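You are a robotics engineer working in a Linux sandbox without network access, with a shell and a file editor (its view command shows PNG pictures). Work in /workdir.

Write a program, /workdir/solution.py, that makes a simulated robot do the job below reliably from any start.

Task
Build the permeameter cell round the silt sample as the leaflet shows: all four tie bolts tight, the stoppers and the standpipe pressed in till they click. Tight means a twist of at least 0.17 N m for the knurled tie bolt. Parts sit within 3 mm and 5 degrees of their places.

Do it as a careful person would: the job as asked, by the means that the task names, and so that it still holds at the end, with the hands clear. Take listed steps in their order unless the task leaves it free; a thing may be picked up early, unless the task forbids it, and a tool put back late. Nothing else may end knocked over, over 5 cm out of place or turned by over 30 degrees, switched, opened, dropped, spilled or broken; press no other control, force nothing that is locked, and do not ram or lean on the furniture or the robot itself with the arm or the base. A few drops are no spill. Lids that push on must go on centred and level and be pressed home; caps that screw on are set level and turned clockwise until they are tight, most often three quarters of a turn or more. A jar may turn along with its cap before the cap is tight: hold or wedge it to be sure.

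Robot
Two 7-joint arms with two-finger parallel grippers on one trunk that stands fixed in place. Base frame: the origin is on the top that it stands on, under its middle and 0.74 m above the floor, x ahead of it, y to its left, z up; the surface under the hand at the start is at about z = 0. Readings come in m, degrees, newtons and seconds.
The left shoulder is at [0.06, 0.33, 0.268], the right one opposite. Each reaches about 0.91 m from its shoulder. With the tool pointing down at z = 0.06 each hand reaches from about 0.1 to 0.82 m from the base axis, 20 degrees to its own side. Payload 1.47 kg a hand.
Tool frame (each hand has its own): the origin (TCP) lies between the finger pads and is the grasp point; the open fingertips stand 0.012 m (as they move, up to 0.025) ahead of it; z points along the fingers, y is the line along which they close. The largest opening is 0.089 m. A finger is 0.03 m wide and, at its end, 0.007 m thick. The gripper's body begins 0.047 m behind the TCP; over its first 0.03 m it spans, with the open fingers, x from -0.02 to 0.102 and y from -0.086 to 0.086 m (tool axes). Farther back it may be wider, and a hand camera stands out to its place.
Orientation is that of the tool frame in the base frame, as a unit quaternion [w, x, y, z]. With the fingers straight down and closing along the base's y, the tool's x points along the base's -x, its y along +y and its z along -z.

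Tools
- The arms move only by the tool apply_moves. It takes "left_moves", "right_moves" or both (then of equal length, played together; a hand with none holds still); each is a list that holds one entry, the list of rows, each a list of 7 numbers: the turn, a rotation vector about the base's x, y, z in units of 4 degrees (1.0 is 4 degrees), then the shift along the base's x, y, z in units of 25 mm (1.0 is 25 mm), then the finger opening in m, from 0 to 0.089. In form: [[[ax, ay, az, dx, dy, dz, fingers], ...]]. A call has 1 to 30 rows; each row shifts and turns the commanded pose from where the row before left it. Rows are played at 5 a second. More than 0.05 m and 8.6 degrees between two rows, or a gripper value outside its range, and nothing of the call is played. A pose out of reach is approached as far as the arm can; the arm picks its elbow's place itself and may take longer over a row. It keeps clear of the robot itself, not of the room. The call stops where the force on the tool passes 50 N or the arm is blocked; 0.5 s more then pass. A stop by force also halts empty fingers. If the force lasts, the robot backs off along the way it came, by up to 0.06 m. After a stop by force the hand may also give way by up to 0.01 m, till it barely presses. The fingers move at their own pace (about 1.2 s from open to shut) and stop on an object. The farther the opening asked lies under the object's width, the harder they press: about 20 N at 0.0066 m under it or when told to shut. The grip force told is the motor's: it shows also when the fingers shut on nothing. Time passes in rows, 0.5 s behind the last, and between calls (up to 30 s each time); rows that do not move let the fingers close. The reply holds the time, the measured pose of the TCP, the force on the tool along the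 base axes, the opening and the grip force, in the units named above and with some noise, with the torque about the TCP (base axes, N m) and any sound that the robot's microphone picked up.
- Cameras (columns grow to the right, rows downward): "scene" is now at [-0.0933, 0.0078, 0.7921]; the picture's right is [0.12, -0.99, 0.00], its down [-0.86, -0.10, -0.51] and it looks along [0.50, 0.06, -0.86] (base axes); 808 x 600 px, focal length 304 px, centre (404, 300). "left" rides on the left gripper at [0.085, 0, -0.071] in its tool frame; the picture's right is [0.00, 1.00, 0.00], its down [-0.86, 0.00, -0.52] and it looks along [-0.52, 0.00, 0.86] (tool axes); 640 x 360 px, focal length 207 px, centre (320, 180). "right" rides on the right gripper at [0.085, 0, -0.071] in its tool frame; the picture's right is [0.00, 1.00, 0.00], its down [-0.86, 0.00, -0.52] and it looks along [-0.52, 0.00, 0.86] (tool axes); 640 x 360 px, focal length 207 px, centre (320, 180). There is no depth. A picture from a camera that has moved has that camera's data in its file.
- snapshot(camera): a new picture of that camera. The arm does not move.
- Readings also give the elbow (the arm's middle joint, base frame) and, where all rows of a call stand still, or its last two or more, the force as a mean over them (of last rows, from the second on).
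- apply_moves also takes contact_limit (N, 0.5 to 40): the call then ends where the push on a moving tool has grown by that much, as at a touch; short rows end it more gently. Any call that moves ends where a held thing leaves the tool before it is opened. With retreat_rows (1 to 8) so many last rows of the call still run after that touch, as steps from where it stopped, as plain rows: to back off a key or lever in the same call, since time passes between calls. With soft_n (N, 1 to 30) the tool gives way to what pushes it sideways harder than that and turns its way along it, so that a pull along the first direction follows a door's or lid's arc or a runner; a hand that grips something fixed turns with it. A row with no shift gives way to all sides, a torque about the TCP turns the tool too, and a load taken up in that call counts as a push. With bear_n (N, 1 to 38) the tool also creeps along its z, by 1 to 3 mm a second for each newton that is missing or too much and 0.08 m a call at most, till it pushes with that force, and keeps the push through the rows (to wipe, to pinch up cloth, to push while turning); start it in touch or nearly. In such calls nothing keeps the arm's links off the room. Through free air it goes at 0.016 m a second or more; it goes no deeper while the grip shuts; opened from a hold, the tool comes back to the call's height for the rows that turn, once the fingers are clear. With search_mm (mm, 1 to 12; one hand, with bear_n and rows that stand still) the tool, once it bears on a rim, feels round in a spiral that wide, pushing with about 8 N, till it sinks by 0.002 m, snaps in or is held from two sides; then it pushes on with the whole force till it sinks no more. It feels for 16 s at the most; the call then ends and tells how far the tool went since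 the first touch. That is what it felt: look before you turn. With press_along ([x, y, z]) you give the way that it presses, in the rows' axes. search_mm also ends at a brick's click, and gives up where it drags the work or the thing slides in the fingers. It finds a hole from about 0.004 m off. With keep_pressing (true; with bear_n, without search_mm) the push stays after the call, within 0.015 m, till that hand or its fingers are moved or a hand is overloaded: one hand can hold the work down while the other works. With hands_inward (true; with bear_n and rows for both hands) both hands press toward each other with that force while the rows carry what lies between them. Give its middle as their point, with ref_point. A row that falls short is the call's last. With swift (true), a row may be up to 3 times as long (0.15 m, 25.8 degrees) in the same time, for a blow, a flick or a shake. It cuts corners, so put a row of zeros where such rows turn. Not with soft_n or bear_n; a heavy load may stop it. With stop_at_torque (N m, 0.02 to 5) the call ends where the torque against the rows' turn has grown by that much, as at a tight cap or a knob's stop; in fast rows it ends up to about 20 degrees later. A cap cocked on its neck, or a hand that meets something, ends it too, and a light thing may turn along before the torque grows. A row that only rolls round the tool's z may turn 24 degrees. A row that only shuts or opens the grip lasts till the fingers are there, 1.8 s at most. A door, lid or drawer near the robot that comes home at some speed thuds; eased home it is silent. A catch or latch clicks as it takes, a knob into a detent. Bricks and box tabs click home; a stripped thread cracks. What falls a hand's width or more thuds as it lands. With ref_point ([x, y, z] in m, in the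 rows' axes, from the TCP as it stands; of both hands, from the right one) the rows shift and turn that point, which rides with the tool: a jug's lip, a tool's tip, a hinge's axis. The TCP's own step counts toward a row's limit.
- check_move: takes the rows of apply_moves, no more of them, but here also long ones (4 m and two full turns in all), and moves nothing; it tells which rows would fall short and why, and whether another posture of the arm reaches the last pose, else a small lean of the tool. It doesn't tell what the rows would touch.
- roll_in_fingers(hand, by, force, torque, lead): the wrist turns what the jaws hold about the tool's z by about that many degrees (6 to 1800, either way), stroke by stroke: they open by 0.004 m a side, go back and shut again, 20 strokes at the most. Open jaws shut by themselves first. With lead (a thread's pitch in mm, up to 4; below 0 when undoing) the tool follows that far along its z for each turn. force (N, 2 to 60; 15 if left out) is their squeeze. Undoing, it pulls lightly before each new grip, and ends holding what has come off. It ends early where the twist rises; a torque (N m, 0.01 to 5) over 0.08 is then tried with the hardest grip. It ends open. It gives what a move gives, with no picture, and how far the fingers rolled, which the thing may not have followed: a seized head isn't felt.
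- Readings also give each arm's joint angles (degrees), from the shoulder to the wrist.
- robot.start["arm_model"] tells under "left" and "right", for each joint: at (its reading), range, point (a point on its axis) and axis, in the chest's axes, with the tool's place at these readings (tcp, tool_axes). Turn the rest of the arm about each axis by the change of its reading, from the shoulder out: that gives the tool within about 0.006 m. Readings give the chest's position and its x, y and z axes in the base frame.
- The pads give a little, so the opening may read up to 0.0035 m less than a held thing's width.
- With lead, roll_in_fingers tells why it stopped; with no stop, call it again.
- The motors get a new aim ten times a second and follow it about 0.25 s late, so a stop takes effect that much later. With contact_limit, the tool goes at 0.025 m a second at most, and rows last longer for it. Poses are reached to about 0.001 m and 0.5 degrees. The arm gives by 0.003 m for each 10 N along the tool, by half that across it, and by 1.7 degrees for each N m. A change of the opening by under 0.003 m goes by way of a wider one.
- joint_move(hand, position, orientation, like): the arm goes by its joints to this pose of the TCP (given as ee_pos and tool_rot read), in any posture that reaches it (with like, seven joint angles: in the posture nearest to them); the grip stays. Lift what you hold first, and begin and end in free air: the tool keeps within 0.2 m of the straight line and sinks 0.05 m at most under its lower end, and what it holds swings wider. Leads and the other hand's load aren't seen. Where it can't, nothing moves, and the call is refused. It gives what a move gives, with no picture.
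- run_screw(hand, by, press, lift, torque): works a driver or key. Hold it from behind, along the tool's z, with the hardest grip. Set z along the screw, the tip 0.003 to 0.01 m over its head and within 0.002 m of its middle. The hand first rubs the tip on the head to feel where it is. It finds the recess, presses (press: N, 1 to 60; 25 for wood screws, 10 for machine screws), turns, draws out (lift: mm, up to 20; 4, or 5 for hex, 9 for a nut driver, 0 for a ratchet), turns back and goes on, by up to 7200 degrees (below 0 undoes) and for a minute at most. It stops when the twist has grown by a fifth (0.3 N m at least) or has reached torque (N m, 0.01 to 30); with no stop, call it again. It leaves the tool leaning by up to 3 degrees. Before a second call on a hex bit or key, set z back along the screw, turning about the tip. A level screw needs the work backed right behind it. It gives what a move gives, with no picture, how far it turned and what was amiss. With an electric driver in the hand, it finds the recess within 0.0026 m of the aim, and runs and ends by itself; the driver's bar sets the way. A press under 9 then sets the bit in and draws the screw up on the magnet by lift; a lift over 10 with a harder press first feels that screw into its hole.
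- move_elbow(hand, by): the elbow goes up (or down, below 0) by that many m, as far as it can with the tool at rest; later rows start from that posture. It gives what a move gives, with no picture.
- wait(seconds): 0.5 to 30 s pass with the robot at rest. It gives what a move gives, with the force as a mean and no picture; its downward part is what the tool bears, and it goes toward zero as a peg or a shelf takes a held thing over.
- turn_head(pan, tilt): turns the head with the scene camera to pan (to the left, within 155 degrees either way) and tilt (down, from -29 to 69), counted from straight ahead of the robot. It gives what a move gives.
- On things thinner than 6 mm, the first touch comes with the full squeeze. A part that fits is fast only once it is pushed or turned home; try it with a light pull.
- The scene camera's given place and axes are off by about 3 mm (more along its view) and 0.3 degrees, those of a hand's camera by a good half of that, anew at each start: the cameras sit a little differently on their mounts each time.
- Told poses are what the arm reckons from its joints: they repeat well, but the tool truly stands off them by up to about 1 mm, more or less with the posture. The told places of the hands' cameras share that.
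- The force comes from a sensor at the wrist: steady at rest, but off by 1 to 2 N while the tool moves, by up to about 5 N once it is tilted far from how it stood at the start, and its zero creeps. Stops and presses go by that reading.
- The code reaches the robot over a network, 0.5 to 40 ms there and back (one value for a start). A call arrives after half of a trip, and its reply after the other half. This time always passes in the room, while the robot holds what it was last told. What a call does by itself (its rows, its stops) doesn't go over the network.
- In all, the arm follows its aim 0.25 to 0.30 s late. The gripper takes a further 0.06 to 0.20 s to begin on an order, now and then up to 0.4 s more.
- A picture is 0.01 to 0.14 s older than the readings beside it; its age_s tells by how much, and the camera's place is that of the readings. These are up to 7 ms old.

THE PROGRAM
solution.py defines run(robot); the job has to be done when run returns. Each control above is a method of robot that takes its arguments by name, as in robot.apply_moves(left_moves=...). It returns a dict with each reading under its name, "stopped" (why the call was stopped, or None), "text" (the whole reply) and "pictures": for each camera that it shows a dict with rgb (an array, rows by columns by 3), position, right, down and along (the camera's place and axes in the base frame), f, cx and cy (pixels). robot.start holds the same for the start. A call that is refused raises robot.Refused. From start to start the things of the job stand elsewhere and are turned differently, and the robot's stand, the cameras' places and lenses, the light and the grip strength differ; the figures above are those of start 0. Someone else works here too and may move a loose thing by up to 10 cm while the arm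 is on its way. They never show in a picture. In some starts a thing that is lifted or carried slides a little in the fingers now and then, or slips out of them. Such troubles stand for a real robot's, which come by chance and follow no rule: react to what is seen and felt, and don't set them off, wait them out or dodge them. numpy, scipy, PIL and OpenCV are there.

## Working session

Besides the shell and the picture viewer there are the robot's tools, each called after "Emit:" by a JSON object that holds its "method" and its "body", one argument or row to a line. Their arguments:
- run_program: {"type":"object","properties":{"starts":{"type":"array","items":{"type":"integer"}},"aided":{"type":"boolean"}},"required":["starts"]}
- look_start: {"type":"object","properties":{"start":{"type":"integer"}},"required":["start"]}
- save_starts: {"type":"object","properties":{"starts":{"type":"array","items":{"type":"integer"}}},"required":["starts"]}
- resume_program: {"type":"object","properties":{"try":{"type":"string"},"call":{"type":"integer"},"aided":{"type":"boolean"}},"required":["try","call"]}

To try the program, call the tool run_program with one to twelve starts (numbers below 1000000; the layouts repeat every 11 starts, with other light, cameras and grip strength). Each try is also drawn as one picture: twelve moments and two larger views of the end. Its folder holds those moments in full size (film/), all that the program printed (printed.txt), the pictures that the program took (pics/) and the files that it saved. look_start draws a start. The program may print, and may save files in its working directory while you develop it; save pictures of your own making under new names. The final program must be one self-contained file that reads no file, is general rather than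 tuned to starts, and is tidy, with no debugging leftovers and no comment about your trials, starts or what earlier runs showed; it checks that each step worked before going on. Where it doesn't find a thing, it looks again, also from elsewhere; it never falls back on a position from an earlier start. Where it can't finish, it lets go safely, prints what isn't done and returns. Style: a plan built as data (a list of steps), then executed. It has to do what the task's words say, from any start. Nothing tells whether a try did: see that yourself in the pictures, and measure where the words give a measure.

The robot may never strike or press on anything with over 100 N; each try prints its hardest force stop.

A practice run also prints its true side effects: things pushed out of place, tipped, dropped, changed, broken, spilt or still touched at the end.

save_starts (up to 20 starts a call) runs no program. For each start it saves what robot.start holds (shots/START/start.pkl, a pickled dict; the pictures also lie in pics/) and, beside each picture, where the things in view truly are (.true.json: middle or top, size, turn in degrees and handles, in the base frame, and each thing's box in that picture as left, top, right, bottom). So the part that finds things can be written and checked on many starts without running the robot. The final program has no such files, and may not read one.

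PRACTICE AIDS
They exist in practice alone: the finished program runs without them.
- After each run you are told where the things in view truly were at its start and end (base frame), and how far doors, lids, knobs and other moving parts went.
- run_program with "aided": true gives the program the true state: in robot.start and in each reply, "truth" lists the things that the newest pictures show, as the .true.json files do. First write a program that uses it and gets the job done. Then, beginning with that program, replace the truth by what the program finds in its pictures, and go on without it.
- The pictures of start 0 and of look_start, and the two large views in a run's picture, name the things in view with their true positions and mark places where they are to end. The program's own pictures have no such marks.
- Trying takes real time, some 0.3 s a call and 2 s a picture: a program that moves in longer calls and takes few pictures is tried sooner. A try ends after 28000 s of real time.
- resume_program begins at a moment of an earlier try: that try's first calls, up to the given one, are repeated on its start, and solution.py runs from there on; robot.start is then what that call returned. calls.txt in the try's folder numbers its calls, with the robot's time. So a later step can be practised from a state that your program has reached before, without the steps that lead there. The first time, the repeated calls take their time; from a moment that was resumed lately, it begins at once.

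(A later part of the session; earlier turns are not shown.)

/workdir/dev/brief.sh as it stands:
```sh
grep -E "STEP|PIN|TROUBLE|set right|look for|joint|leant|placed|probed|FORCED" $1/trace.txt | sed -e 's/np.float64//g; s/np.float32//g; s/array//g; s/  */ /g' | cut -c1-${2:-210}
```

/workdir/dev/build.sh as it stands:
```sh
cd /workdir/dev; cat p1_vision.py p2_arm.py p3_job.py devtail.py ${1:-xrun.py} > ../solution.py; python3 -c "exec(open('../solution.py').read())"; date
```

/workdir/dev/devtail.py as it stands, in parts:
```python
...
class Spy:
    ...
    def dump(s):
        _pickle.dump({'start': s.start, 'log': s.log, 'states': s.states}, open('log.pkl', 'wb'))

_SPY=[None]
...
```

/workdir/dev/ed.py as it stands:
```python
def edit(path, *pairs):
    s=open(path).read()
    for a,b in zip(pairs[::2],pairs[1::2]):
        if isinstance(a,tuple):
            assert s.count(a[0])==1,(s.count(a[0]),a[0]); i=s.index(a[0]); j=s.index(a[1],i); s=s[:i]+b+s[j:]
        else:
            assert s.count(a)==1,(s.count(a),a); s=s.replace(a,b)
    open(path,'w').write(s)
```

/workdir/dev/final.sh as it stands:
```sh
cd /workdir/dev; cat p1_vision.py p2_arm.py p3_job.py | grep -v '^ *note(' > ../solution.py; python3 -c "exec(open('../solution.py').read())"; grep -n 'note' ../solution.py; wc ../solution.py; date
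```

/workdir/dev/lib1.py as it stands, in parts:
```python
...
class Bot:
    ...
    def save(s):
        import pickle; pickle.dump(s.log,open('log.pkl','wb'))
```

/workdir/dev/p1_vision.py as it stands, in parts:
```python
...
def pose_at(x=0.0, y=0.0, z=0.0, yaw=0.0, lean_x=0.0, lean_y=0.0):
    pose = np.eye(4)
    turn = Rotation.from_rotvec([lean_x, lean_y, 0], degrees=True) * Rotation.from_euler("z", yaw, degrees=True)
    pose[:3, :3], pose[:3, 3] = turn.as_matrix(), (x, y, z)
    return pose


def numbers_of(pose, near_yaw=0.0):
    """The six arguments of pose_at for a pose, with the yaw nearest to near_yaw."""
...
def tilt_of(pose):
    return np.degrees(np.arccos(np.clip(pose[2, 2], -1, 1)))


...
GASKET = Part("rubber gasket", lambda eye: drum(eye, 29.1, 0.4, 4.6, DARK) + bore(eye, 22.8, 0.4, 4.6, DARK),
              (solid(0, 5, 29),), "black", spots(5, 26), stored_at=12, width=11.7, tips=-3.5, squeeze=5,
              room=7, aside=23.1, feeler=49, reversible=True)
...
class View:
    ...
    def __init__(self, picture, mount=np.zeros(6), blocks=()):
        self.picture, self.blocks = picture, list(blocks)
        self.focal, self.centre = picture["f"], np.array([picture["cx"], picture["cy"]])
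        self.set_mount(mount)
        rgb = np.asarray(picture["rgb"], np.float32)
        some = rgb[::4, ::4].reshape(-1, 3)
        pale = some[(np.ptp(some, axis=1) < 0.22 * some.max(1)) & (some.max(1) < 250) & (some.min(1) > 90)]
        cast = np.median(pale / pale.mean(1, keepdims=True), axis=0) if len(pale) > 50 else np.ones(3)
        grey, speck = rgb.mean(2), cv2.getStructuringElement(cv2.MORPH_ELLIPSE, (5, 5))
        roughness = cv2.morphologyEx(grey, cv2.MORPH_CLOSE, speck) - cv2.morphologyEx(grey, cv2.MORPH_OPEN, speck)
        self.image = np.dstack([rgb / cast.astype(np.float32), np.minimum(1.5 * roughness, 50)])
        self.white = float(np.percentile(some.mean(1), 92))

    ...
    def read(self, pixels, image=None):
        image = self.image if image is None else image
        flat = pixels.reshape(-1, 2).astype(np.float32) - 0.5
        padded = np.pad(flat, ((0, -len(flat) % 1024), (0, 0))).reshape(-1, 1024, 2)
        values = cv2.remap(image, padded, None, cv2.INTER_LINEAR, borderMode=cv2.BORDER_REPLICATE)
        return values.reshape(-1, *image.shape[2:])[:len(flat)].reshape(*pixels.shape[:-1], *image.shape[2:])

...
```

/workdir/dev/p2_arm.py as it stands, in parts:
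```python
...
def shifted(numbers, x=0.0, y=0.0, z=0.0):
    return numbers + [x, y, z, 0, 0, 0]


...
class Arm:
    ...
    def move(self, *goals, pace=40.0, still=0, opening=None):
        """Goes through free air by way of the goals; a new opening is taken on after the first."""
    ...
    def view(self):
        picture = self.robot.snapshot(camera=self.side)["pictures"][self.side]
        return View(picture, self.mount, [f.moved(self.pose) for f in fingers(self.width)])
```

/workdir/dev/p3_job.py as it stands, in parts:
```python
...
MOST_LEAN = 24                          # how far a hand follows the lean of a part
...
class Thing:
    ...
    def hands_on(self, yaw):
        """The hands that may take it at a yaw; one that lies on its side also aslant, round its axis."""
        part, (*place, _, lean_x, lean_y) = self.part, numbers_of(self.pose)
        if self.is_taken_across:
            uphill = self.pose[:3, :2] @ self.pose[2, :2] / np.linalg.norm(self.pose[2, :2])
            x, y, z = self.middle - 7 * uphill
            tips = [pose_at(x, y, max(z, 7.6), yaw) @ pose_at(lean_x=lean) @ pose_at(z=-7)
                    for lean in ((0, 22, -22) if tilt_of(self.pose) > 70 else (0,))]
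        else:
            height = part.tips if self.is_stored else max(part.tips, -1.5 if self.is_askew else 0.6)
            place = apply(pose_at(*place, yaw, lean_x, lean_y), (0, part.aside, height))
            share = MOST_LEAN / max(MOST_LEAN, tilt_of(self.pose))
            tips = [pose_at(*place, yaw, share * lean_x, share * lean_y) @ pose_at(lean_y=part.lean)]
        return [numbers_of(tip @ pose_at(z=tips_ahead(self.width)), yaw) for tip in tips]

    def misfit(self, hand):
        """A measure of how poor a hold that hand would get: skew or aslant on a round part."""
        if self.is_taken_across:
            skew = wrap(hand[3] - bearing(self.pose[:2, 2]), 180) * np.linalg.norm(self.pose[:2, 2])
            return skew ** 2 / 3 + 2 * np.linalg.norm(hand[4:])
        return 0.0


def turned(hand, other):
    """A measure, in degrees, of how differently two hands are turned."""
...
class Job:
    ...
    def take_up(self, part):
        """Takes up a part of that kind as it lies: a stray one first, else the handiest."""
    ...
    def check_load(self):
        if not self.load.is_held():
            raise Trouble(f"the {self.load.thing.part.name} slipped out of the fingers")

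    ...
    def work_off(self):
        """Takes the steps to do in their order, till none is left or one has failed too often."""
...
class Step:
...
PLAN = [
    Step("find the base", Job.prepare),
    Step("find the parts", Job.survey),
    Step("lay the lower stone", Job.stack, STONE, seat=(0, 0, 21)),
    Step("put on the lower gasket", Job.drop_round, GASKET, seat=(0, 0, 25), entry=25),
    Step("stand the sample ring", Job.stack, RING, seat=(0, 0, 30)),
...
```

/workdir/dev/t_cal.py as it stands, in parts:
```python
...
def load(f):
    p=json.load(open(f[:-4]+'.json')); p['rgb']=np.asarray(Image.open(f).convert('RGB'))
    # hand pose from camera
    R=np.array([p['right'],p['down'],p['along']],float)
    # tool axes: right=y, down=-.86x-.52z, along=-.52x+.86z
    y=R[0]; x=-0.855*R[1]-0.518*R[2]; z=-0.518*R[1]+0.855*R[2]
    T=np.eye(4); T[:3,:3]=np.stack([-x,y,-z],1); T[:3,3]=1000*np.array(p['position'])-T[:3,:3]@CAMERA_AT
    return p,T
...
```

```bash
cd /workdir/runs/036_start3036; python3 -c "
from PIL import Image
ims=[Image.open(f'pics/{n}_right.png') for n in (148,150,152,176)]
W=Image.new('RGB',(1280,720))
for k,i in enumerate(ims): W.paste(i,((k%2)*640,(k//2)*360))
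W.save('/tmp/m.png')"
```

```text
(no output)
```

View /tmp/m.png

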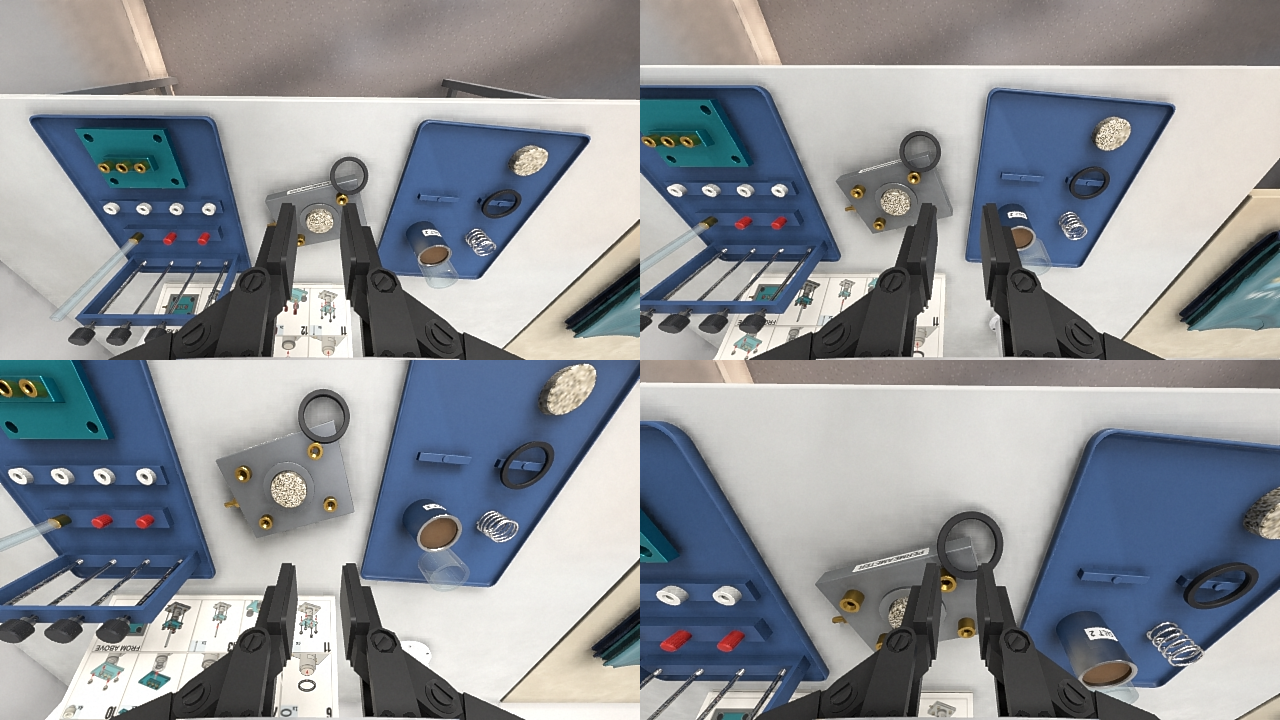

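```bash
cd /workdir/dev; python3 - <<'E'
from ed import edit
edit('p3_job.py',
"""            share = MOST_LEAN / max(MOST_LEAN, tilt_of(self.pose))
            tips = [pose_at(*place, yaw, share * lean_x, share * lean_y) @ pose_at(lean_y=part.lean)]
""",
"""            shares = (min(1, MOST_LEAN / tilt_of(self.pose)), 0) if self.is_askew else (1,)
            tips = [pose_at(*place, yaw, share * lean_x, share * lean_y) @ pose_at(lean_y=part.lean) for share in shares]
""",
"""        return 0.0


def turned""",
"""        return 2 * np.linalg.norm(hand[4:] - numbers_of(self.pose)[4:]) * self.is_askew


def turned""",
'''skew or aslant on a round part."""''','''skew or aslant on the part."""''')
E
cat > x14.py <<'E'

import builtins
TRIES=7
def print(*a,**k): builtins.print(*a,**k) if k else None
class Tester(Job):
    def wanted(self): return Counter({GASKET:1})
    def recover(self,step):
        self.count+=1; Job.recover(self,step)
    def get(self,step):
        self.take_up(GASKET); self.active.move(shifted(self.active.aim,z=40),still=3); self.check_load(); self.active.view(); self.ok=True
def run(robot):
    spy=_SPY[0]=Spy(robot); job=Tester(spy); job.count=0; job.ok=False
    job.todo=[PLAN[0],Step('get',Tester.get,GASKET)]; job.lost_at=np.array(LOST,float)
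    try: job.work_off()
    finally: spy.dump(); builtins.print(job.ok,job.count,end='\n')
LOST=(552,-135)
E
sh build.sh x14.py; sed -n 120,130p ../runs/036_start3036/calls.txt | cut -c1-100; tail -3 ../runs/036_start3036/calls.txt | cut -c1-100;  tail -3 ../runs/035_start3036/calls.txt | cut -c1-100
```

```text
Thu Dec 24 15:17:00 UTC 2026
120 256.8 s apply_moves
121 256.8 s snapshot
122 259.3 s apply_moves
123 259.3 s snapshot
124 261.9 s apply_moves
125 262.0 s snapshot
126 287.4 s apply_moves
127 287.4 s snapshot
128 291.3 s apply_moves
129 291.4 s snapshot
130 295.2 s apply_moves
237 507.0 s apply_moves
238 509.4 s joint_move
239 511.0 s apply_moves
508 1072.1 s apply_moves
509 1075.3 s joint_move
510 1077.0 s apply_moves
```

Emit:
{"method": "resume_program", "body": {
  "try": "036_start3036",
  "call": 239,
  "aided": true
}}

```text
start 3036: the program ran to its end; ended at 617 s after 75 calls; force stops 0; side effects: none; picture: runs/037_start3036/film.png
truly, at the start (base frame, m): permeameter base middle [0.477, -0.078, 0.017], turned 107.0 degrees; porous stone middle [0.592, -0.291, 0.011], turned 85.0 degrees; rubber gasket middle [0.514, -0.285, 0.015], turned 85.0 degrees; sample ring middle [0.433, -0.278, 0.032], turned 85.0 degrees; porous stone middle [0.584, -0.395, 0.011], turned 85.0 degrees; rubber gasket middle [0.506, -0.389, 0.015], turned 85.0 degrees; cell spring middle [0.424, -0.382, 0.021], turned 85.0 degrees; cell collar middle [0.351, -0.324, 0.026], turned 85.0 degrees; cell head plate middle [0.583, 0.177, 0.023], turned 90.0 degrees; bolt bush middle [0.493, 0.096, 0.013], turned 90.0 degrees; bolt bush middle [0.493, 0.15, 0.013], turned 90.0 degrees; bolt bush middle [0.493, 0.204, 0.013], turned 90.0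 degrees; bolt bush middle [0.493, 0.258, 0.013], turned 90.0 degrees; knurled tie bolt middle [0.359, 0.097, 0.078], turned 90.0 degrees; knurled tie bolt middle [0.359, 0.151, 0.078], turned 90.0 degrees; knurled tie bolt middle [0.359, 0.205, 0.078], turned 90.0 degrees
truly, at the end (base frame, m): permeameter base middle [0.477, -0.078, 0.017], turned 107.0 degrees; porous stone middle [0.479, -0.089, 0.028], turned 18.0 degrees; rubber gasket middle [0.548, -0.149, 0.016], turned 122.0 degrees; sample ring middle [0.433, -0.278, 0.032], turned 85.0 degrees; porous stone middle [0.584, -0.395, 0.011], turned 85.0 degrees; rubber gasket middle [0.506, -0.389, 0.015], turned 85.0 degrees; cell spring middle [0.424, -0.382, 0.021], turned 85.0 degrees; cell collar middle [0.351, -0.324, 0.026], turned 85.0 degrees; cell head plate middle [0.616, 0.162, 0.023], turned 85.0 degrees; bolt bush middle [0.52, 0.089, 0.013], turned 85.0 degrees; bolt bush middle [0.524, 0.143, 0.013], turned 85.0 degrees; bolt bush middle [0.529, 0.196, 0.013], turned 85.0 degrees; bolt bush middle [0.533, 0.25, 0.013], turned 85.0 degrees; knurled tie bolt middle [0.386, 0.1, 0.078], turned 85.0 degrees; knurled tie bolt middle [0.391, 0.154, 0.078], turned 85.0 degrees; knurled tie bolt middle [0.396, 0.208, 0.078], turned 85.0 degrees
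False 7
```

```bash
cd /workdir/runs/037_start3036; cat trace.txt | sed -e 's/np.float64//g; s/np.float32//g; s/array//g; s/  */ /g' | grep -v snap | cut -c1-220 | tail -60; cat printed.txt | tail
```

```text
22 t551 l apply 18 [479.0, -60.9, 142.5, 270.0, -0.1, -0.2] F [-0.1, 0.2, 0.0] Tz 0.01 w 88.8 g 0.0 
24 t557 l apply 28 [478.8, -118.3, 141.8, 89.9, -0.2, 0.0] F [-0.1, 0.3, -0.1] Tz 0.01 w 88.8 g 0.0 
 # calibrated left [-0.12 -0.24 -3.35 0. -0.02 -0. ] [479.21 -89.41 0. 106.66 0. 0. ]
 # STEP get
26 t559 l apply 3 [478.2, -117.7, 244.7, 89.9, -0.2, 0.0] F [-0.3, 0.1, -0.3] Tz 0.0 w 88.8 g 0.1 
27 t561 l joint {'position': [0.48, 0.24059012926246393, 0.33], 'orientation': [0.0, 1.0, 2.83276944882399e-16, 0.0], 'like': [-50.42093262073068, -48.44377375893754, 48.61752600916757, 111.31700205467628, 35.16339989257
 # TROUBLE the left hand did not arrive (stopped (left hand): the arm was blocked (upper arm on something outside); the commanded pose is now the measured one)
28 t562 l apply 4 [434.0, 73.8, 228.2, 143.4, 8.7, 18.5] F [-0.1, 0.4, 0.3] Tz 0.02 w 88.8 g 0.0 the left upper arm leant on something, up to 28 N| hardest press of base, trunk or arm so far: 43 N| stops so far: 1
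29 t563 l apply 2 [433.9, 74.1, 247.9, 143.4, 8.5, 18.4] F [-0.3, 0.4, 0.3] Tz 0.01 w 88.8 g 0.0 the left upper arm leant on something, up to 26 N| hardest press of base, trunk or arm so far: 43 N| stops so far: 1
 # STEP get
30 t564 l joint {'position': [0.56, 0.15059012926246393, 0.245], 'orientation': [0.0, 1.0, 2.83276944882399e-16, 0.0], 'like': [-73.01678566466822, -59.813739806126634, 69.15459173381016, 102.4986066929068, 55.4289128386
31 t566 l apply 5 [559.4, 150.9, 220.5, 180.1, 0.0, -0.2] F [-0.1, 0.3, -0.1] Tz 0.01 w 88.8 g 0.0 the left upper arm leant on something, up to 5 N| hardest press of base, trunk or arm so far: 43 N| stops so far: 1
33 t567 l apply 1 [559.4, 151.4, 245.9, 179.5, -0.0, -0.1] F [-0.3, 0.4, 0.0] Tz 0.0 w 88.8 g 0.0 the left upper arm leant on something, up to 4 N| hardest press of base, trunk or arm so far: 43 N| stops so far: 1
34 t569 l joint {'position': [0.5, 0.25559012926246394, 0.245], 'orientation': [0.0, 1.0, 2.83276944882399e-16, 0.0], 'like': [-45.891055699403054, -45.45107706167636, 53.4345619069277, 124.96361785855973, 35.02710112558
 # TROUBLE the left hand did not arrive (stopped (left hand): the arm was blocked (upper arm on something outside); the commanded pose is now the measured one)
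35 t570 l apply 4 [498.5, 247.1, 248.7, 179.2, -0.1, -0.6] F [0.0, 0.3, -0.1] Tz 0.0 w 88.8 g 0.0 the left forearm leant on something, up to 44 N| hardest press of base, trunk or arm so far: 64 N| stops so far: 3| stoppe
36 t571 l apply 3 [498.4, 247.3, 268.0, 179.2, -0.1, -0.6] F [0.0, 0.3, -0.2] Tz 0.0 w 88.8 g 0.0 the left forearm leant on something, up to 13 N| hardest press of base, trunk or arm so far: 64 N| stops so far: 3
 # STEP get
37 t572 l joint {'position': [0.56, 0.15059012926246393, 0.245], 'orientation': [0.0, 1.0, 2.83276944882399e-16, 0.0], 'like': [-73.01678566466822, -59.813739806126634, 69.15459173381016, 102.4986066929068, 55.4289128386
38 t574 l apply 5 [560.0, 150.0, 220.5, 179.9, 0.1, 0.1] F [-0.2, 0.4, -0.1] Tz 0.0 w 88.8 g 0.0 hardest press of base, trunk or arm so far: 64 N| stops so far: 3
40 t575 l apply 1 [559.7, 150.7, 244.8, 179.9, 0.0, -0.0] F [-0.1, 0.5, -0.3] Tz 0.0 w 88.8 g 0.2 hardest press of base, trunk or arm so far: 64 N| stops so far: 3
41 t578 l joint {'position': [0.5, 0.25559012926246394, 0.245], 'orientation': [0.0, 1.0, 2.83276944882399e-16, 0.0], 'like': [-45.891055699403054, -45.45107706167636, 53.4345619069277, 124.96361785855973, 35.02710112558
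 # TROUBLE the left hand did not arrive (stopped (left hand): the arm was blocked (upper arm on something outside); the commanded pose is now the measured one)
42 t579 l apply 4 [492.4, 215.5, 234.5, 174.6, 1.7, 2.7] F [-0.2, 0.5, -0.1] Tz 0.01 w 88.8 g 0.0 the left upper arm leant on something, up to 9 N| hardest press of base, trunk or arm so far: 74 N| stops so far: 4
43 t580 l apply 2 [492.2, 216.1, 254.8, 174.6, 1.6, 2.8] F [-0.1, 0.3, -0.5] Tz 0.01 w 88.8 g 0.1 the left upper arm leant on something, up to 6 N| hardest press of base, trunk or arm so far: 74 N| stops so far: 4
 # STEP get
44 t581 l joint {'position': [0.56, 0.15059012926246393, 0.245], 'orientation': [0.0, 1.0, 2.83276944882399e-16, 0.0], 'like': [-73.01678566466822, -59.813739806126634, 69.15459173381016, 102.4986066929068, 55.4289128386
45 t583 l apply 5 [560.7, 151.2, 219.6, 180.5, -0.5, 0.1] F [-0.2, 0.4, -0.2] Tz 0.0 w 88.8 g 0.0 hardest press of base, trunk or arm so far: 74 N| stops so far: 4
47 t583 l apply 1 [560.6, 151.9, 245.0, 180.5, -0.5, 0.1] F [0.1, 0.1, -0.2] Tz 0.0 w 88.8 g 0.0 hardest press of base, trunk or arm so far: 74 N| stops so far: 4
48 t586 l joint {'position': [0.5, 0.25559012926246394, 0.245], 'orientation': [0.0, 1.0, 2.83276944882399e-16, 0.0], 'like': [-45.891055699403054, -45.45107706167636, 53.4345619069277, 124.96361785855973, 35.02710112558
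 # TROUBLE the left hand did not arrive (stopped (left hand): the arm was blocked (upper arm on something outside); the commanded pose is now the measured one)
49 t587 l apply 4 [516.9, 217.9, 246.2, 179.5, -0.3, 0.0] F [-0.2, 0.2, -0.2] Tz 0.0 w 88.8 g 0.0 hardest press of base, trunk or arm so far: 113 N| stops so far: 5
50 t588 l apply 2 [516.6, 217.8, 266.4, 179.5, -0.3, 0.0] F [-0.1, 0.3, -0.2] Tz 0.0 w 88.8 g 0.0 hardest press of base, trunk or arm so far: 113 N| stops so far: 5
 # STEP get
51 t589 l joint {'position': [0.56, 0.15059012926246393, 0.245], 'orientation': [0.0, 1.0, 2.83276944882399e-16, 0.0], 'like': [-73.01678566466822, -59.813739806126634, 69.15459173381016, 102.4986066929068, 55.4289128386
52 t591 l apply 5 [559.2, 150.1, 220.3, 180.0, -0.1, -0.1] F [-0.1, 0.3, 0.1] Tz 0.01 w 88.8 g 0.0 hardest press of base, trunk or arm so far: 113 N| stops so far: 5
54 t592 l apply 1 [559.3, 149.8, 244.5, 179.9, -0.1, -0.1] F [-0.2, 0.1, -0.1] Tz 0.0 w 88.8 g 0.0 hardest press of base, trunk or arm so far: 113 N| stops so far: 5
55 t594 l joint {'position': [0.5, 0.25559012926246394, 0.245], 'orientation': [0.0, 1.0, 2.83276944882399e-16, 0.0], 'like': [-45.891055699403054, -45.45107706167636, 53.4345619069277, 124.96361785855973, 35.02710112558
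 # TROUBLE the left hand did not arrive (stopped (left hand): the arm was blocked (forearm on something outside); the commanded pose is now the measured one)
56 t595 l apply 4 [517.9, 214.2, 250.2, 179.1, -0.5, -0.8] F [-0.1, 0.5, -0.2] Tz 0.0 w 88.8 g 0.1 hardest press of base, trunk or arm so far: 123 N| stops so far: 6
57 t596 l apply 3 [518.0, 214.2, 270.4, 179.1, -0.5, -0.8] F [-0.1, 0.2, -0.2] Tz 0.0 w 88.8 g 0.0 hardest press of base, trunk or arm so far: 123 N| stops so far: 6
 # STEP get
58 t598 l joint {'position': [0.56, 0.15059012926246393, 0.245], 'orientation': [0.0, 1.0, 2.83276944882399e-16, 0.0], 'like': [-73.01678566466822, -59.813739806126634, 69.15459173381016, 102.4986066929068, 55.4289128386
59 t599 l apply 5 [559.7, 151.0, 219.1, 180.0, 0.5, 0.3] F [-0.2, 0.2, 0.0] Tz 0.01 w 88.8 g 0.1 hardest press of base, trunk or arm so far: 123 N| stops so far: 6
61 t600 l apply 1 [559.6, 150.9, 244.9, 180.1, 0.3, 0.2] F [-0.1, 0.2, -0.3] Tz 0.0 w 88.8 g 0.0 hardest press of base, trunk or arm so far: 123 N| stops so far: 6
62 t602 l joint {'position': [0.5, 0.25559012926246394, 0.245], 'orientation': [0.0, 1.0, 2.83276944882399e-16, 0.0], 'like': [-45.891055699403054, -45.45107706167636, 53.4345619069277, 124.96361785855973, 35.02710112558
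 # TROUBLE the left hand did not arrive (stopped (left hand): the arm was blocked (forearm on something outside); the commanded pose is now the measured one)
63 t604 l apply 4 [517.7, 227.1, 249.6, 179.2, -0.3, -0.3] F [-0.2, 0.3, -0.1] Tz 0.0 w 88.8 g 0.0 hardest press of base, trunk or arm so far: 123 N| stops so far: 7
64 t605 l apply 3 [517.7, 227.1, 269.9, 179.2, -0.3, -0.5] F [-0.1, 0.2, -0.4] Tz 0.0 w 88.8 g 0.1 hardest press of base, trunk or arm so far: 123 N| stops so far: 7
 # STEP get
65 t606 l joint {'position': [0.56, 0.15059012926246393, 0.245], 'orientation': [0.0, 1.0, 2.83276944882399e-16, 0.0], 'like': [-73.01678566466822, -59.813739806126634, 69.15459173381016, 102.4986066929068, 55.4289128386
66 t608 l apply 5 [558.9, 150.5, 219.9, 179.7, -0.1, 0.1] F [0.0, 0.1, -0.1] Tz 0.0 w 88.8 g 0.0 hardest press of base, trunk or arm so far: 123 N| stops so far: 7
68 t609 l apply 1 [559.8, 150.6, 245.4, 179.7, -0.2, 0.0] F [-0.2, 0.1, -0.2] Tz 0.0 w 88.8 g 0.0 hardest press of base, trunk or arm so far: 123 N| stops so far: 7
69 t610 l joint {'position': [0.5, 0.25559012926246394, 0.245], 'orientation': [0.0, 1.0, 2.83276944882399e-16, 0.0], 'like': [-45.891055699403054, -45.45107706167636, 53.4345619069277, 124.96361785855973, 35.02710112558
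70 t612 l apply 5 [499.7, 255.7, 219.2, 179.7, 0.3, -0.1] F [-0.1, 0.2, -0.2] Tz 0.0 w 88.8 g 0.0 hardest press of base, trunk or arm so far: 123 N| stops so far: 7
72 t613 l apply 1 [499.6, 256.0, 245.6, 179.7, 0.2, -0.2] F [-0.1, 0.4, 0.0] Tz 0.0 w 88.8 g 0.0 hardest press of base, trunk or arm so far: 123 N| stops so far: 7
73 t614 l joint {'position': [0.385, 0.19559012926246394, 0.245], 'orientation': [0.0, 1.0, 2.83276944882399e-16, 0.0], 'like': [-41.137206827074415, -73.6206261880466, 47.576343232726266, 130.13508113555793, 48.23073074
 # TROUBLE the left hand did not arrive (stopped (left hand): the arm was blocked; the commanded pose is now the measured one)
74 t615 l apply 4 [444.4, 218.1, 248.7, 179.5, -0.6, 0.3] F [0.0, 0.3, -0.1] Tz 0.0 w 88.8 g 0.0 hardest press of base, trunk or arm so far: 123 N| stops so far: 8
75 t616 l apply 3 [444.4, 218.0, 268.1, 179.5, -0.6, 0.3] F [0.0, 0.4, -0.1] Tz 0.0 w 88.8 g 0.0 hardest press of base, trunk or arm so far: 123 N| stops so far: 8
False 7
```

```bash
cd /workdir/dev; f=$(ls ../shots/*/start.pkl | head -1); python3 - <<E
import pickle,numpy as np
s=pickle.load(open('$f','rb')); m=s['arm_model']['left']
for k,v in m.items(): print(k,np.round(v,3).tolist() if not isinstance(v,str) else v)
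print(s['left_ee_pos'],s['left_tool_rot'],s['left_joint angles'],s['chest position'])
E
```

```text
at [48.88, -28.95, -26.31, 126.91, -12.66, 79.63, -152.23]
range [[-175.0, 175.0], [-116.0, 118.0], [-175.0, 175.0], [-3.0, 181.0], [-175.0, 175.0], [-95.0, 178.0], [-175.0, 175.0]]
point [[0.06, 0.33, 0.0], [0.06, 0.33, 0.0], [-0.033, 0.437, 0.256], [0.011, 0.421, 0.279], [0.329, 0.273, 0.292], [0.329, 0.273, 0.292], [0.397, 0.237, 0.196]]
axis [[0.0, 0.0, -1.0], [0.753, 0.658, 0.0], [0.318, -0.365, -0.875], [0.42, 0.882, -0.214], [-0.871, 0.458, 0.178], [0.466, 0.885, 0.001], [-0.002, -0.0, 1.0]]Traceback (most recent call last):
  File "<stdin>", line 3, in <module>
    return _wrapfunc(a, 'round', decimals=decimals, out=out)
    return _wrapit(obj, method, *args, **kwds)
    result = getattr(arr, method)(*args, **kwds)
numpy._core._exceptions._UFuncOutputCastingError: Cannot cast ufunc 'multiply' output from dtype('float64') to dtype('bool') with casting rule 'same_kind'
```

```bash
cd /workdir/dev; f=$(ls ../shots/*/start.pkl | head -1); python3 - <<E
import pickle,numpy as np
s=pickle.load(open('$f','rb')); m=s['arm_model']['left']
for k,v in list(m.items())[4:]: print(k,v)
print(s['left_ee_pos'],s['left_tool_rot'],s['chest position'])
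E
```

```text
slides [False, False, False, False, False, False, False]
tcp [0.397, 0.2374, 0.0458]
tool_axes [[-1.0, 0.0003, -0.0018], [0.0003, 1.0, 0.0003], [0.0018, 0.0003, -1.0]]
[0.3969, 0.2375, 0.3136] [0.001, 0.0, 1.0, 0.0] [0.0, 0.0002, 0.2679]
```

```bash
cd /workdir/dev; python3 - <<'E'
s=open('x14.py').read()
s=s.replace("    job.todo=[PLAN","""    for a in job.arms.values():
        a.first_pose=pose_at(*1000*np.add(a.model['tcp'],robot.start['chest position'])); a.first_pose[:3,:3]=np.transpose(a.model['tool_axes'])*[-1,1,-1]
    job.todo=[PLAN""")
open('x14.py','w').write(s)
E
sh build.sh x14.py
```

```text
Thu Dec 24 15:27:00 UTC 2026
```

Emit:
{"method": "resume_program", "body": {
  "try": "036_start3036",
  "call": 239,
  "aided": true
}}

```text
start 3036: the program ran to its end; ended at 621 s after 51 calls; force stops 0; side effects: cell gasket0 is still touched; picture: runs/038_start3036/film.png
truly, at the start (base frame, m): permeameter base middle [0.477, -0.078, 0.017], turned 107.0 degrees; porous stone middle [0.592, -0.291, 0.011], turned 85.0 degrees; rubber gasket middle [0.514, -0.285, 0.015], turned 85.0 degrees; sample ring middle [0.433, -0.278, 0.032], turned 85.0 degrees; porous stone middle [0.584, -0.395, 0.011], turned 85.0 degrees; rubber gasket middle [0.506, -0.389, 0.015], turned 85.0 degrees; cell spring middle [0.424, -0.382, 0.021], turned 85.0 degrees; cell collar middle [0.351, -0.324, 0.026], turned 85.0 degrees; cell head plate middle [0.583, 0.177, 0.023], turned 90.0 degrees; bolt bush middle [0.493, 0.096, 0.013], turned 90.0 degrees; bolt bush middle [0.493, 0.15, 0.013], turned 90.0 degrees; bolt bush middle [0.493, 0.204, 0.013], turned 90.0 degrees; bolt bush middle [0.493, 0.258, 0.013], turned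 90.0 degrees; knurled tie bolt middle [0.359, 0.097, 0.078], turned 90.0 degrees; knurled tie bolt middle [0.359, 0.151, 0.078], turned 90.0 degrees; knurled tie bolt middle [0.359, 0.205, 0.078], turned 90.0 degrees
truly, at the end (base frame, m): permeameter base middle [0.477, -0.077, 0.017], turned 107.0 degrees; porous stone middle [0.479, -0.088, 0.028], turned 18.0 degrees; rubber gasket middle [0.548, -0.149, 0.086], turned 119.0 degrees; sample ring middle [0.433, -0.278, 0.032], turned 85.0 degrees; porous stone middle [0.584, -0.395, 0.011], turned 85.0 degrees; rubber gasket middle [0.506, -0.389, 0.015], turned 85.0 degrees; cell spring middle [0.424, -0.382, 0.021], turned 85.0 degrees; cell collar middle [0.351, -0.324, 0.026], turned 85.0 degrees; cell head plate middle [0.583, 0.177, 0.023], turned 90.0 degrees; bolt bush middle [0.493, 0.096, 0.013], turned 90.0 degrees; bolt bush middle [0.493, 0.15, 0.013], turned 90.0 degrees; bolt bush middle [0.493, 0.204, 0.013], turned 90.0 degrees; bolt bush middle [0.493, 0.258, 0.013], turned 90.0 degrees; knurled tie bolt middle [0.359, 0.097, 0.078], turned 90.0 degrees; knurled tie bolt middle [0.359, 0.151, 0.078], turned 90.0 degrees; knurled tie bolt middle [0.359, 0.205, 0.078], turned 90.0 degrees
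True 0
```

```bash
cd /workdir/runs/038_start3036; cat trace.txt | sed -e 's/np.float64//g; s/np.float32//g; s/array//g; s/  */ /g' | grep -v snap | cut -c1-170 | grep -A2 -E "TROUBLE|contact_limit|levelled|taken|set right" | grep -v STEP | tail -50
```

```text
 # levelled [(0.5319977), (0.89175016)] 12 [ 547.79 -150.28 16.99] 28.892371087451288
42 t612 r apply 29 [524.0, -144.2, 101.2, 75.0, 0.0, -0.0] F [-0.3, 0.4, 0.2] Tz 0.02 w 29.6 g 0.0 
43 t612 r apply 1 [524.8, -144.6, 64.5, 75.0, 0.0, 0.2] F [-0.6, 0.0, 0.3] Tz 0.03 w 29.6 g 0.1 
--
46 t616 r apply 4 {'contact_limit': 4} [524.4, -144.7, 45.7, 75.0, 0.0, 0.2] F [-0.4, 0.4, 0.3] Tz 0.02 w 29.6 g 0.1 stopped in row 4 (right hand): the force on the tool 
47 t617 r apply 1 [525.5, -144.6, 46.6, 75.0, 0.0, 0.2] F [-0.4, 0.6, 0.0] Tz 0.01 w 29.6 g 0.0 
48 t618 r apply 1 [525.1, -146.9, 46.8, 74.8, -0.4, 0.3] F [-2.0, -3.8, 1.8] Tz 0.07 w 12.3 g 17.7 
 # taken [ 4.11 -20.78 -34.09 -133.63 25.17 -14.28] 12.3 shown 0.0
49 t620 r apply 3 [525.3, -144.3, 71.0, 74.9, 0.0, 0.2] F [-0.4, 0.6, 0.0] Tz 0.02 w 12.3 g 18.1 
50 t621 r apply 4 [525.4, -144.4, 111.5, 74.9, 0.0, -0.0] F [-0.4, 0.5, 0.1] Tz 0.01 w 12.3 g 17.5 
```

```bash
cd /workdir/dev; cp p3_job.py p3_v38.py; sh final.sh; awk 'length>130{print FILENAME": "FNR": "length}' ../solution.py; python3 -m pyflakes ../solution.py 2>&1 | head; python3 - <<'E'
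import ast,re,collections
src=open('/workdir/solution.py').read(); t=ast.parse(src)
names=set()
for n in ast.walk(t):
    if isinstance(n,(ast.FunctionDef,ast.ClassDef)): names.add(n.name)
    elif isinstance(n,ast.Name) and isinstance(n.ctx,ast.Store): names.add(n.id)
    elif isinstance(n,ast.Attribute) and isinstance(n.ctx,ast.Store): names.add(n.attr)
    elif isinstance(n,ast.alias): names.add((n.asname or n.name))
print([n for n in names if len(re.findall(r'\b'+n+r'\b',src))<2])
E
sed -n 1,32p ../solution.py; cp ../solution.py final_039.py
```

```text
 1845 10974 90272 ../solution.py
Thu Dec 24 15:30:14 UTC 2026
python3.13: No module named pyflakes
['run']
"""Builds the permeameter cell as its leaflet shows.

Lengths are in mm and angles in degrees; a pose is a 4 x 4 matrix in the robot's base frame.
A part's frame has its origin under the part's middle, z up.  A hand's frame is its tool
frame turned over, so that z points up the fingers and an upright part lies square in it.
"""
from collections import Counter
from contextlib import suppress
from dataclasses import dataclass, replace
from functools import lru_cache
from itertools import chain, combinations, cycle, islice
from typing import Callable

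import cv2
import numpy as np
from scipy.ndimage import gaussian_filter1d, maximum_filter1d
from scipy.optimize import least_squares
from scipy.spatial.transform import Rotation


class Trouble(Exception):
    """Something did not go as it should."""
    weight = 1      # as how many tries it counts


class Missing(Trouble):
    """A search of the whole bench was in vain."""
    weight = 4


# ---------------------------------------------------------------- poses
```

Emit:
{"method": "run_program", "body": {
  "starts": [4000,4001,4002,4003,4004,4005]
}}

```text
start 4000: the program ran to its end; ended at 972 s after 459 calls; force stops 0; side effects: none; picture: runs/039_start4000/film.png
truly, at the start (base frame, m): permeameter base middle [0.428, -0.027, 0.017], turned 72.0 degrees; porous stone middle [0.588, -0.284, 0.011], turned 86.0 degrees; rubber gasket middle [0.51, -0.278, 0.015], turned 86.0 degrees; sample ring middle [0.428, -0.273, 0.032], turned 86.0 degrees; porous stone middle [0.581, -0.387, 0.011], turned 86.0 degrees; rubber gasket middle [0.503, -0.382, 0.015], turned 86.0 degrees; cell spring middle [0.421, -0.376, 0.021], turned 86.0 degrees; cell collar middle [0.347, -0.319, 0.026], turned 86.0 degrees; cell head plate middle [0.571, 0.245, 0.023], turned 86.0 degrees; bolt bush middle [0.475, 0.171, 0.013], turned 86.0 degrees; bolt bush middle [0.479, 0.225, 0.013], turned 86.0 degrees; bolt bush middle [0.483, 0.278, 0.013], turned 86.0 degrees; bolt bush middle [0.487, 0.332, 0.013], turned 86.0 degrees; knurled tie bolt middle [0.341, 0.181, 0.078], turned 86.0 degrees; knurled tie bolt middle [0.345, 0.235, 0.078], turned 86.0 degrees; knurled tie bolt middle [0.35, 0.289, 0.078], turned 86.0 degrees
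truly, at the end (base frame, m): permeameter base middle [0.428, -0.026, 0.017], turned 72.0 degrees; rubber gasket middle [0.425, -0.036, 0.027], turned 59.0 degrees; sample ring middle [0.425, -0.037, 0.058], turned 72.0 degrees; porous stone middle [0.425, -0.036, 0.088], turned 86.0 degrees; rubber gasket middle [0.425, -0.036, 0.088], turned 5.0 degrees; cell collar middle [0.425, -0.037, 0.113], turned 86.0 degrees; cell head plate middle [0.425, -0.037, 0.148], turned 72.0 degrees; bolt bush middle [0.442, -0.091, 0.146], turned 49.0 degrees; bolt bush middle [0.471, -0.004, 0.146], turned 81.0 degrees; bolt bush middle [0.378, -0.07, 0.146], turned 88.0 degrees; knurled tie bolt middle [0.442, -0.091, 0.099], turned -10.0 degrees; knurled tie bolt middle [0.406, 0.018, 0.099], turned -16.0 degrees; knurled tie bolt middle [0.471, -0.003, 0.099], turned 5.0 degrees; knurled tie bolt middle [0.378, -0.07, 0.099], turned 171.0 degrees; bleed stopper middle [0.432, -0.014, 0.171], turned 116.0 degrees; bleed stopper middle [0.418, -0.06, 0.171], turned 175.0 degrees
The cell is built.

start 4001: the program ran to its end; ended at 1159 s after 552 calls; force stops 0; side effects: none; picture: runs/039_start4001/film.png
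truly, at the start (base frame, m): permeameter base middle [0.453, -0.074, 0.017], turned 71.0 degrees; porous stone middle [0.588, -0.299, 0.011], turned 91.0 degrees; rubber gasket middle [0.51, -0.301, 0.015], turned 91.0 degrees; sample ring middle [0.428, -0.303, 0.032], turned 91.0 degrees; porous stone middle [0.591, -0.403, 0.011], turned 91.0 degrees; rubber gasket middle [0.513, -0.405, 0.015], turned 91.0 degrees; cell spring middle [0.431, -0.407, 0.021], turned 91.0 degrees; cell collar middle [0.352, -0.357, 0.026], turned 91.0 degrees; cell head plate middle [0.575, 0.265, 0.023], turned 89.0 degrees; bolt bush middle [0.483, 0.186, 0.013], turned 89.0 degrees; bolt bush middle [0.484, 0.24, 0.013], turned 89.0 degrees; bolt bush middle [0.485, 0.294, 0.013], turned 89.0 degrees; bolt bush middle [0.487, 0.348, 0.013], turned 89.0 degrees; knurled tie bolt middle [0.349, 0.189, 0.078], turned 89.0 degrees; knurled tie bolt middle [0.35, 0.243, 0.078], turned 89.0 degrees; knurled tie bolt middle [0.351, 0.297, 0.078], turned 89.0 degrees
truly, at the end (base frame, m): permeameter base middle [0.453, -0.074, 0.017], turned 71.0 degrees; rubber gasket middle [0.45, -0.084, 0.027], turned 61.0 degrees; sample ring middle [0.45, -0.085, 0.058], turned 70.0 degrees; porous stone middle [0.45, -0.085, 0.088], turned 87.0 degrees; rubber gasket middle [0.45, -0.085, 0.088], turned 3.0 degrees; cell collar middle [0.45, -0.085, 0.113], turned 87.0 degrees; cell head plate middle [0.45, -0.084, 0.148], turned 70.0 degrees; bolt bush middle [0.467, -0.139, 0.146], turned 59.0 degrees; bolt bush middle [0.497, -0.053, 0.146], turned 87.0 degrees; bolt bush middle [0.402, -0.117, 0.146], turned 96.0 degrees; knurled tie bolt middle [0.467, -0.139, 0.099], turned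 -12.0 degrees; knurled tie bolt middle [0.432, -0.03, 0.099], turned -24.0 degrees; knurled tie bolt middle [0.497, -0.052, 0.099], turned -3.0 degrees; knurled tie bolt middle [0.402, -0.117, 0.099], turned -172.0 degrees; bleed stopper middle [0.458, -0.062, 0.171], turned 6.0 degrees; bleed stopper middle [0.442, -0.107, 0.171], turned 82.0 degrees
lay the lower stone: the right hand did not arrive (stopped in row 11 (right hand): the held thing left the tool; the commanded pose is now the measured one)
lay the upper stone: the fingers did not get the porous stone
lay the upper stone: the porous stone is not where it was
The cell is built.

start 4002: the program ran to its end; ended at 1027 s after 484 calls; force stops 0; side effects: none; picture: runs/039_start4002/film.png
truly, at the start (base frame, m): permeameter base middle [0.415, -0.042, 0.017], turned 72.0 degrees; porous stone middle [0.586, -0.263, 0.011], turned 93.0 degrees; rubber gasket middle [0.508, -0.267, 0.015], turned 93.0 degrees; sample ring middle [0.426, -0.271, 0.032], turned 93.0 degrees; porous stone middle [0.591, -0.367, 0.011], turned 93.0 degrees; rubber gasket middle [0.513, -0.371, 0.015], turned 93.0 degrees; cell spring middle [0.431, -0.375, 0.021], turned 93.0 degrees; cell collar middle [0.35, -0.326, 0.026], turned 93.0 degrees; cell head plate middle [0.57, 0.205, 0.023], turned 90.0 degrees; bolt bush middle [0.481, 0.124, 0.013], turned 90.0 degrees; bolt bush middle [0.48, 0.178, 0.013], turned 90.0 degrees; bolt bush middle [0.48, 0.232, 0.013], turned 90.0 degrees; bolt bush middle [0.48, 0.286, 0.013], turned 90.0 degrees; knurled tie bolt middle [0.347, 0.123, 0.078], turned 90.0 degrees; knurled tie bolt middle [0.346, 0.177, 0.078], turned 90.0 degrees; knurled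 tie bolt middle [0.346, 0.231, 0.078], turned 90.0 degrees
truly, at the end (base frame, m): permeameter base middle [0.415, -0.042, 0.017], turned 72.0 degrees; rubber gasket middle [0.411, -0.053, 0.027], turned 61.0 degrees; sample ring middle [0.411, -0.053, 0.058], turned 72.0 degrees; porous stone middle [0.412, -0.052, 0.088], turned 92.0 degrees; rubber gasket middle [0.412, -0.052, 0.088], turned 7.0 degrees; cell collar middle [0.412, -0.053, 0.113], turned 93.0 degrees; cell head plate middle [0.412, -0.053, 0.148], turned 71.0 degrees; bolt bush middle [0.429, -0.107, 0.146], turned 33.0 degrees; bolt bush middle [0.459, -0.019, 0.146], turned 94.0 degrees; bolt bush middle [0.365, -0.085, 0.146], turned 108.0 degrees; knurled tie bolt middle [0.429, -0.107, 0.099], turned 23.0 degrees; knurled tie bolt middle [0.394, 0.002, 0.099], turned -32.0 degrees; knurled tie bolt middle [0.458, -0.019, 0.099], turned -10.0 degrees; knurled tie bolt middle [0.365, -0.085, 0.099], turned 11.0 degrees; bleed stopper middle [0.419, -0.03, 0.171], turned 120.0 degrees; bleed stopper middle [0.404, -0.076, 0.171], turned 60.0 degrees
The cell is built.

start 4003: the program ran to its end; ended at 1054 s after 508 calls; force stops 0; side effects: none; picture: runs/039_start4003/film.png
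truly, at the start (base frame, m): permeameter base middle [0.444, 0.059, 0.017], turned 83.0 degrees; porous stone middle [0.581, -0.184, 0.011], turned 91.0 degrees; rubber gasket middle [0.504, -0.185, 0.015], turned 91.0 degrees; sample ring middle [0.422, -0.187, 0.032], turned 91.0 degrees; porous stone middle [0.584, -0.288, 0.011], turned 91.0 degrees; rubber gasket middle [0.506, -0.289, 0.015], turned 91.0 degrees; cell spring middle [0.424, -0.291, 0.021], turned 91.0 degrees; cell collar middle [0.345, -0.241, 0.026], turned 91.0 degrees; cell head plate middle [0.557, 0.336, 0.023], turned 90.0 degrees; bolt bush middle [0.467, 0.255, 0.013], turned 90.0 degrees; bolt bush middle [0.467, 0.309, 0.013], turned 90.0 degrees; bolt bush middle [0.467, 0.363, 0.013], turned 90.0 degrees; bolt bush middle [0.467, 0.417, 0.013], turned 90.0 degrees; knurled tie bolt middle [0.333, 0.255, 0.078], turned 90.0 degrees; knurled tie bolt middle [0.333, 0.309, 0.078], turned 90.0 degrees; knurled tie bolt middle [0.333, 0.363, 0.078], turned 90.0 degrees
truly, at the end (base frame, m): permeameter base middle [0.444, 0.059, 0.017], turned 83.0 degrees; rubber gasket middle [0.443, 0.048, 0.027], turned -7.0 degrees; sample ring middle [0.443, 0.047, 0.058], turned 83.0 degrees; porous stone middle [0.443, 0.048, 0.088], turned 90.0 degrees; rubber gasket middle [0.443, 0.047, 0.088], turned 7.0 degrees; cell collar middle [0.443, 0.048, 0.113], turned 91.0 degrees; cell head plate middle [0.443, 0.048, 0.148], turned 83.0 degrees; bolt bush middle [0.471, -0.002, 0.146], turned 66.0 degrees; bolt bush middle [0.415, 0.098, 0.146], turned 59.0 degrees; bolt bush middle [0.483, 0.089, 0.146], turned 87.0 degrees; bolt bush middle [0.403, 0.007, 0.146], turned 99.0 degrees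; knurled tie bolt middle [0.47, -0.002, 0.099], turned -10.0 degrees; knurled tie bolt middle [0.482, 0.089, 0.099], turned -5.0 degrees; knurled tie bolt middle [0.403, 0.007, 0.099], turned -162.0 degrees; knurled tie bolt middle [0.415, 0.098, 0.099], turned 166.0 degrees; bleed stopper middle [0.447, 0.072, 0.171], turned 22.0 degrees
The cell is built.

start 4004: the program ran to its end; ended at 1091 s after 505 calls; force stops 0; side effects: none; picture: runs/039_start4004/film.png
truly, at the start (base frame, m): permeameter base middle [0.477, -0.078, 0.017], turned 107.0 degrees; porous stone middle [0.592, -0.291, 0.011], turned 85.0 degrees; rubber gasket middle [0.514, -0.285, 0.015], turned 85.0 degrees; sample ring middle [0.433, -0.278, 0.032], turned 85.0 degrees; porous stone middle [0.584, -0.395, 0.011], turned 85.0 degrees; rubber gasket middle [0.506, -0.389, 0.015], turned 85.0 degrees; cell spring middle [0.424, -0.382, 0.021], turned 85.0 degrees; cell collar middle [0.351, -0.324, 0.026], turned 85.0 degrees; cell head plate middle [0.583, 0.177, 0.023], turned 90.0 degrees; bolt bush middle [0.493, 0.096, 0.013], turned 90.0 degrees; bolt bush middle [0.493, 0.15, 0.013], turned 90.0 degrees; bolt bush middle [0.493, 0.204, 0.013], turned 90.0 degrees; bolt bush middle [0.493, 0.258, 0.013], turned 90.0 degrees; knurled tie bolt middle [0.359, 0.097, 0.078], turned 90.0 degrees; knurled tie bolt middle [0.359, 0.151, 0.078], turned 90.0 degrees; knurled tie bolt middle [0.359, 0.205, 0.078], turned 90.0 degrees
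truly, at the end (base frame, m): permeameter base middle [0.477, -0.078, 0.017], turned 107.0 degrees; rubber gasket middle [0.481, -0.088, 0.027], turned -62.0 degrees; sample ring middle [0.48, -0.089, 0.058], turned 107.0 degrees; porous stone middle [0.48, -0.089, 0.088], turned 85.0 degrees; rubber gasket middle [0.48, -0.089, 0.088], turned 5.0 degrees; cell collar middle [0.48, -0.088, 0.113], turned 85.0 degrees; cell head plate middle [0.48, -0.089, 0.148], turned -74.0 degrees; bolt bush middle [0.434, -0.054, 0.146], turned 89.0 degrees; bolt bush middle [0.525, -0.123, 0.146], turned 85.0 degrees; bolt bush middle [0.46, -0.142, 0.146], turned 126.0 degrees; bolt bush middle [0.499, -0.035, 0.146], turned 106.0 degrees; knurled tie bolt middle [0.434, -0.054, 0.099], turned 81.0 degrees; knurled tie bolt middle [0.526, -0.123, 0.099], turned 62.0 degrees; knurled tie bolt middle [0.461, -0.142, 0.099], turned 19.0 degrees; knurled tie bolt middle [0.5, -0.034, 0.099], turned 20.0 degrees; bleed stopper middle [0.486, -0.112, 0.171], turned 45.0 degrees
The cell is built.

start 4005: the program ran to its end; ended at 1014 s after 477 calls; force stops 0; side effects: none; picture: runs/039_start4005/film.png
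truly, at the start (base frame, m): permeameter base middle [0.515, -0.032, 0.017], turned 64.0 degrees; porous stone middle [0.594, -0.262, 0.011], turned 87.0 degrees; rubber gasket middle [0.516, -0.258, 0.015], turned 87.0 degrees; sample ring middle [0.434, -0.254, 0.032], turned 87.0 degrees; porous stone middle [0.589, -0.366, 0.011], turned 87.0 degrees; rubber gasket middle [0.511, -0.362, 0.015], turned 87.0 degrees; cell spring middle [0.429, -0.358, 0.021], turned 87.0 degrees; cell collar middle [0.354, -0.302, 0.026], turned 87.0 degrees; cell head plate middle [0.575, 0.238, 0.023], turned 88.0 degrees; bolt bush middle [0.483, 0.16, 0.013], turned 88.0 degrees; bolt bush middle [0.485, 0.214, 0.013], turned 88.0 degrees; bolt bush middle [0.486, 0.268, 0.013], turned 88.0 degrees; bolt bush middle [0.488, 0.322, 0.013], turned 88.0 degrees; knurled tie bolt middle [0.349, 0.164, 0.078], turned 88.0 degrees; knurled tie bolt middle [0.351, 0.218, 0.078], turned 88.0 degrees; knurled tie bolt middle [0.352, 0.272, 0.078], turned 88.0 degrees
truly, at the end (base frame, m): permeameter base middle [0.515, -0.031, 0.017], turned 64.0 degrees; rubber gasket middle [0.509, -0.041, 0.027], turned 53.0 degrees; sample ring middle [0.51, -0.041, 0.058], turned 64.0 degrees; rubber gasket middle [0.51, -0.04, 0.088], turned 7.0 degrees; cell collar middle [0.511, -0.041, 0.113], turned 86.0 degrees; cell head plate middle [0.51, -0.041, 0.148], turned 64.0 degrees; bolt bush middle [0.521, -0.097, 0.146], turned 42.0 degrees; bolt bush middle [0.5, 0.015, 0.146], turned 42.0 degrees; bolt bush middle [0.459, -0.067, 0.146], turned 87.0 degrees; knurled tie bolt middle [0.52, -0.098, 0.099], turned 0.0 degrees; knurled tie bolt middle [0.5, 0.015, 0.099], turned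 -29.0 degrees; knurled tie bolt middle [0.561, -0.015, 0.099], turned 4.0 degrees; knurled tie bolt middle [0.459, -0.068, 0.099], turned -4.0 degrees; bleed stopper middle [0.521, -0.019, 0.171], turned 111.0 degrees; bleed stopper middle [0.5, -0.062, 0.171], turned 74.0 degrees; standpipe middle [0.51, -0.041, 0.233], turned 88.0 degrees
The cell is built.
```

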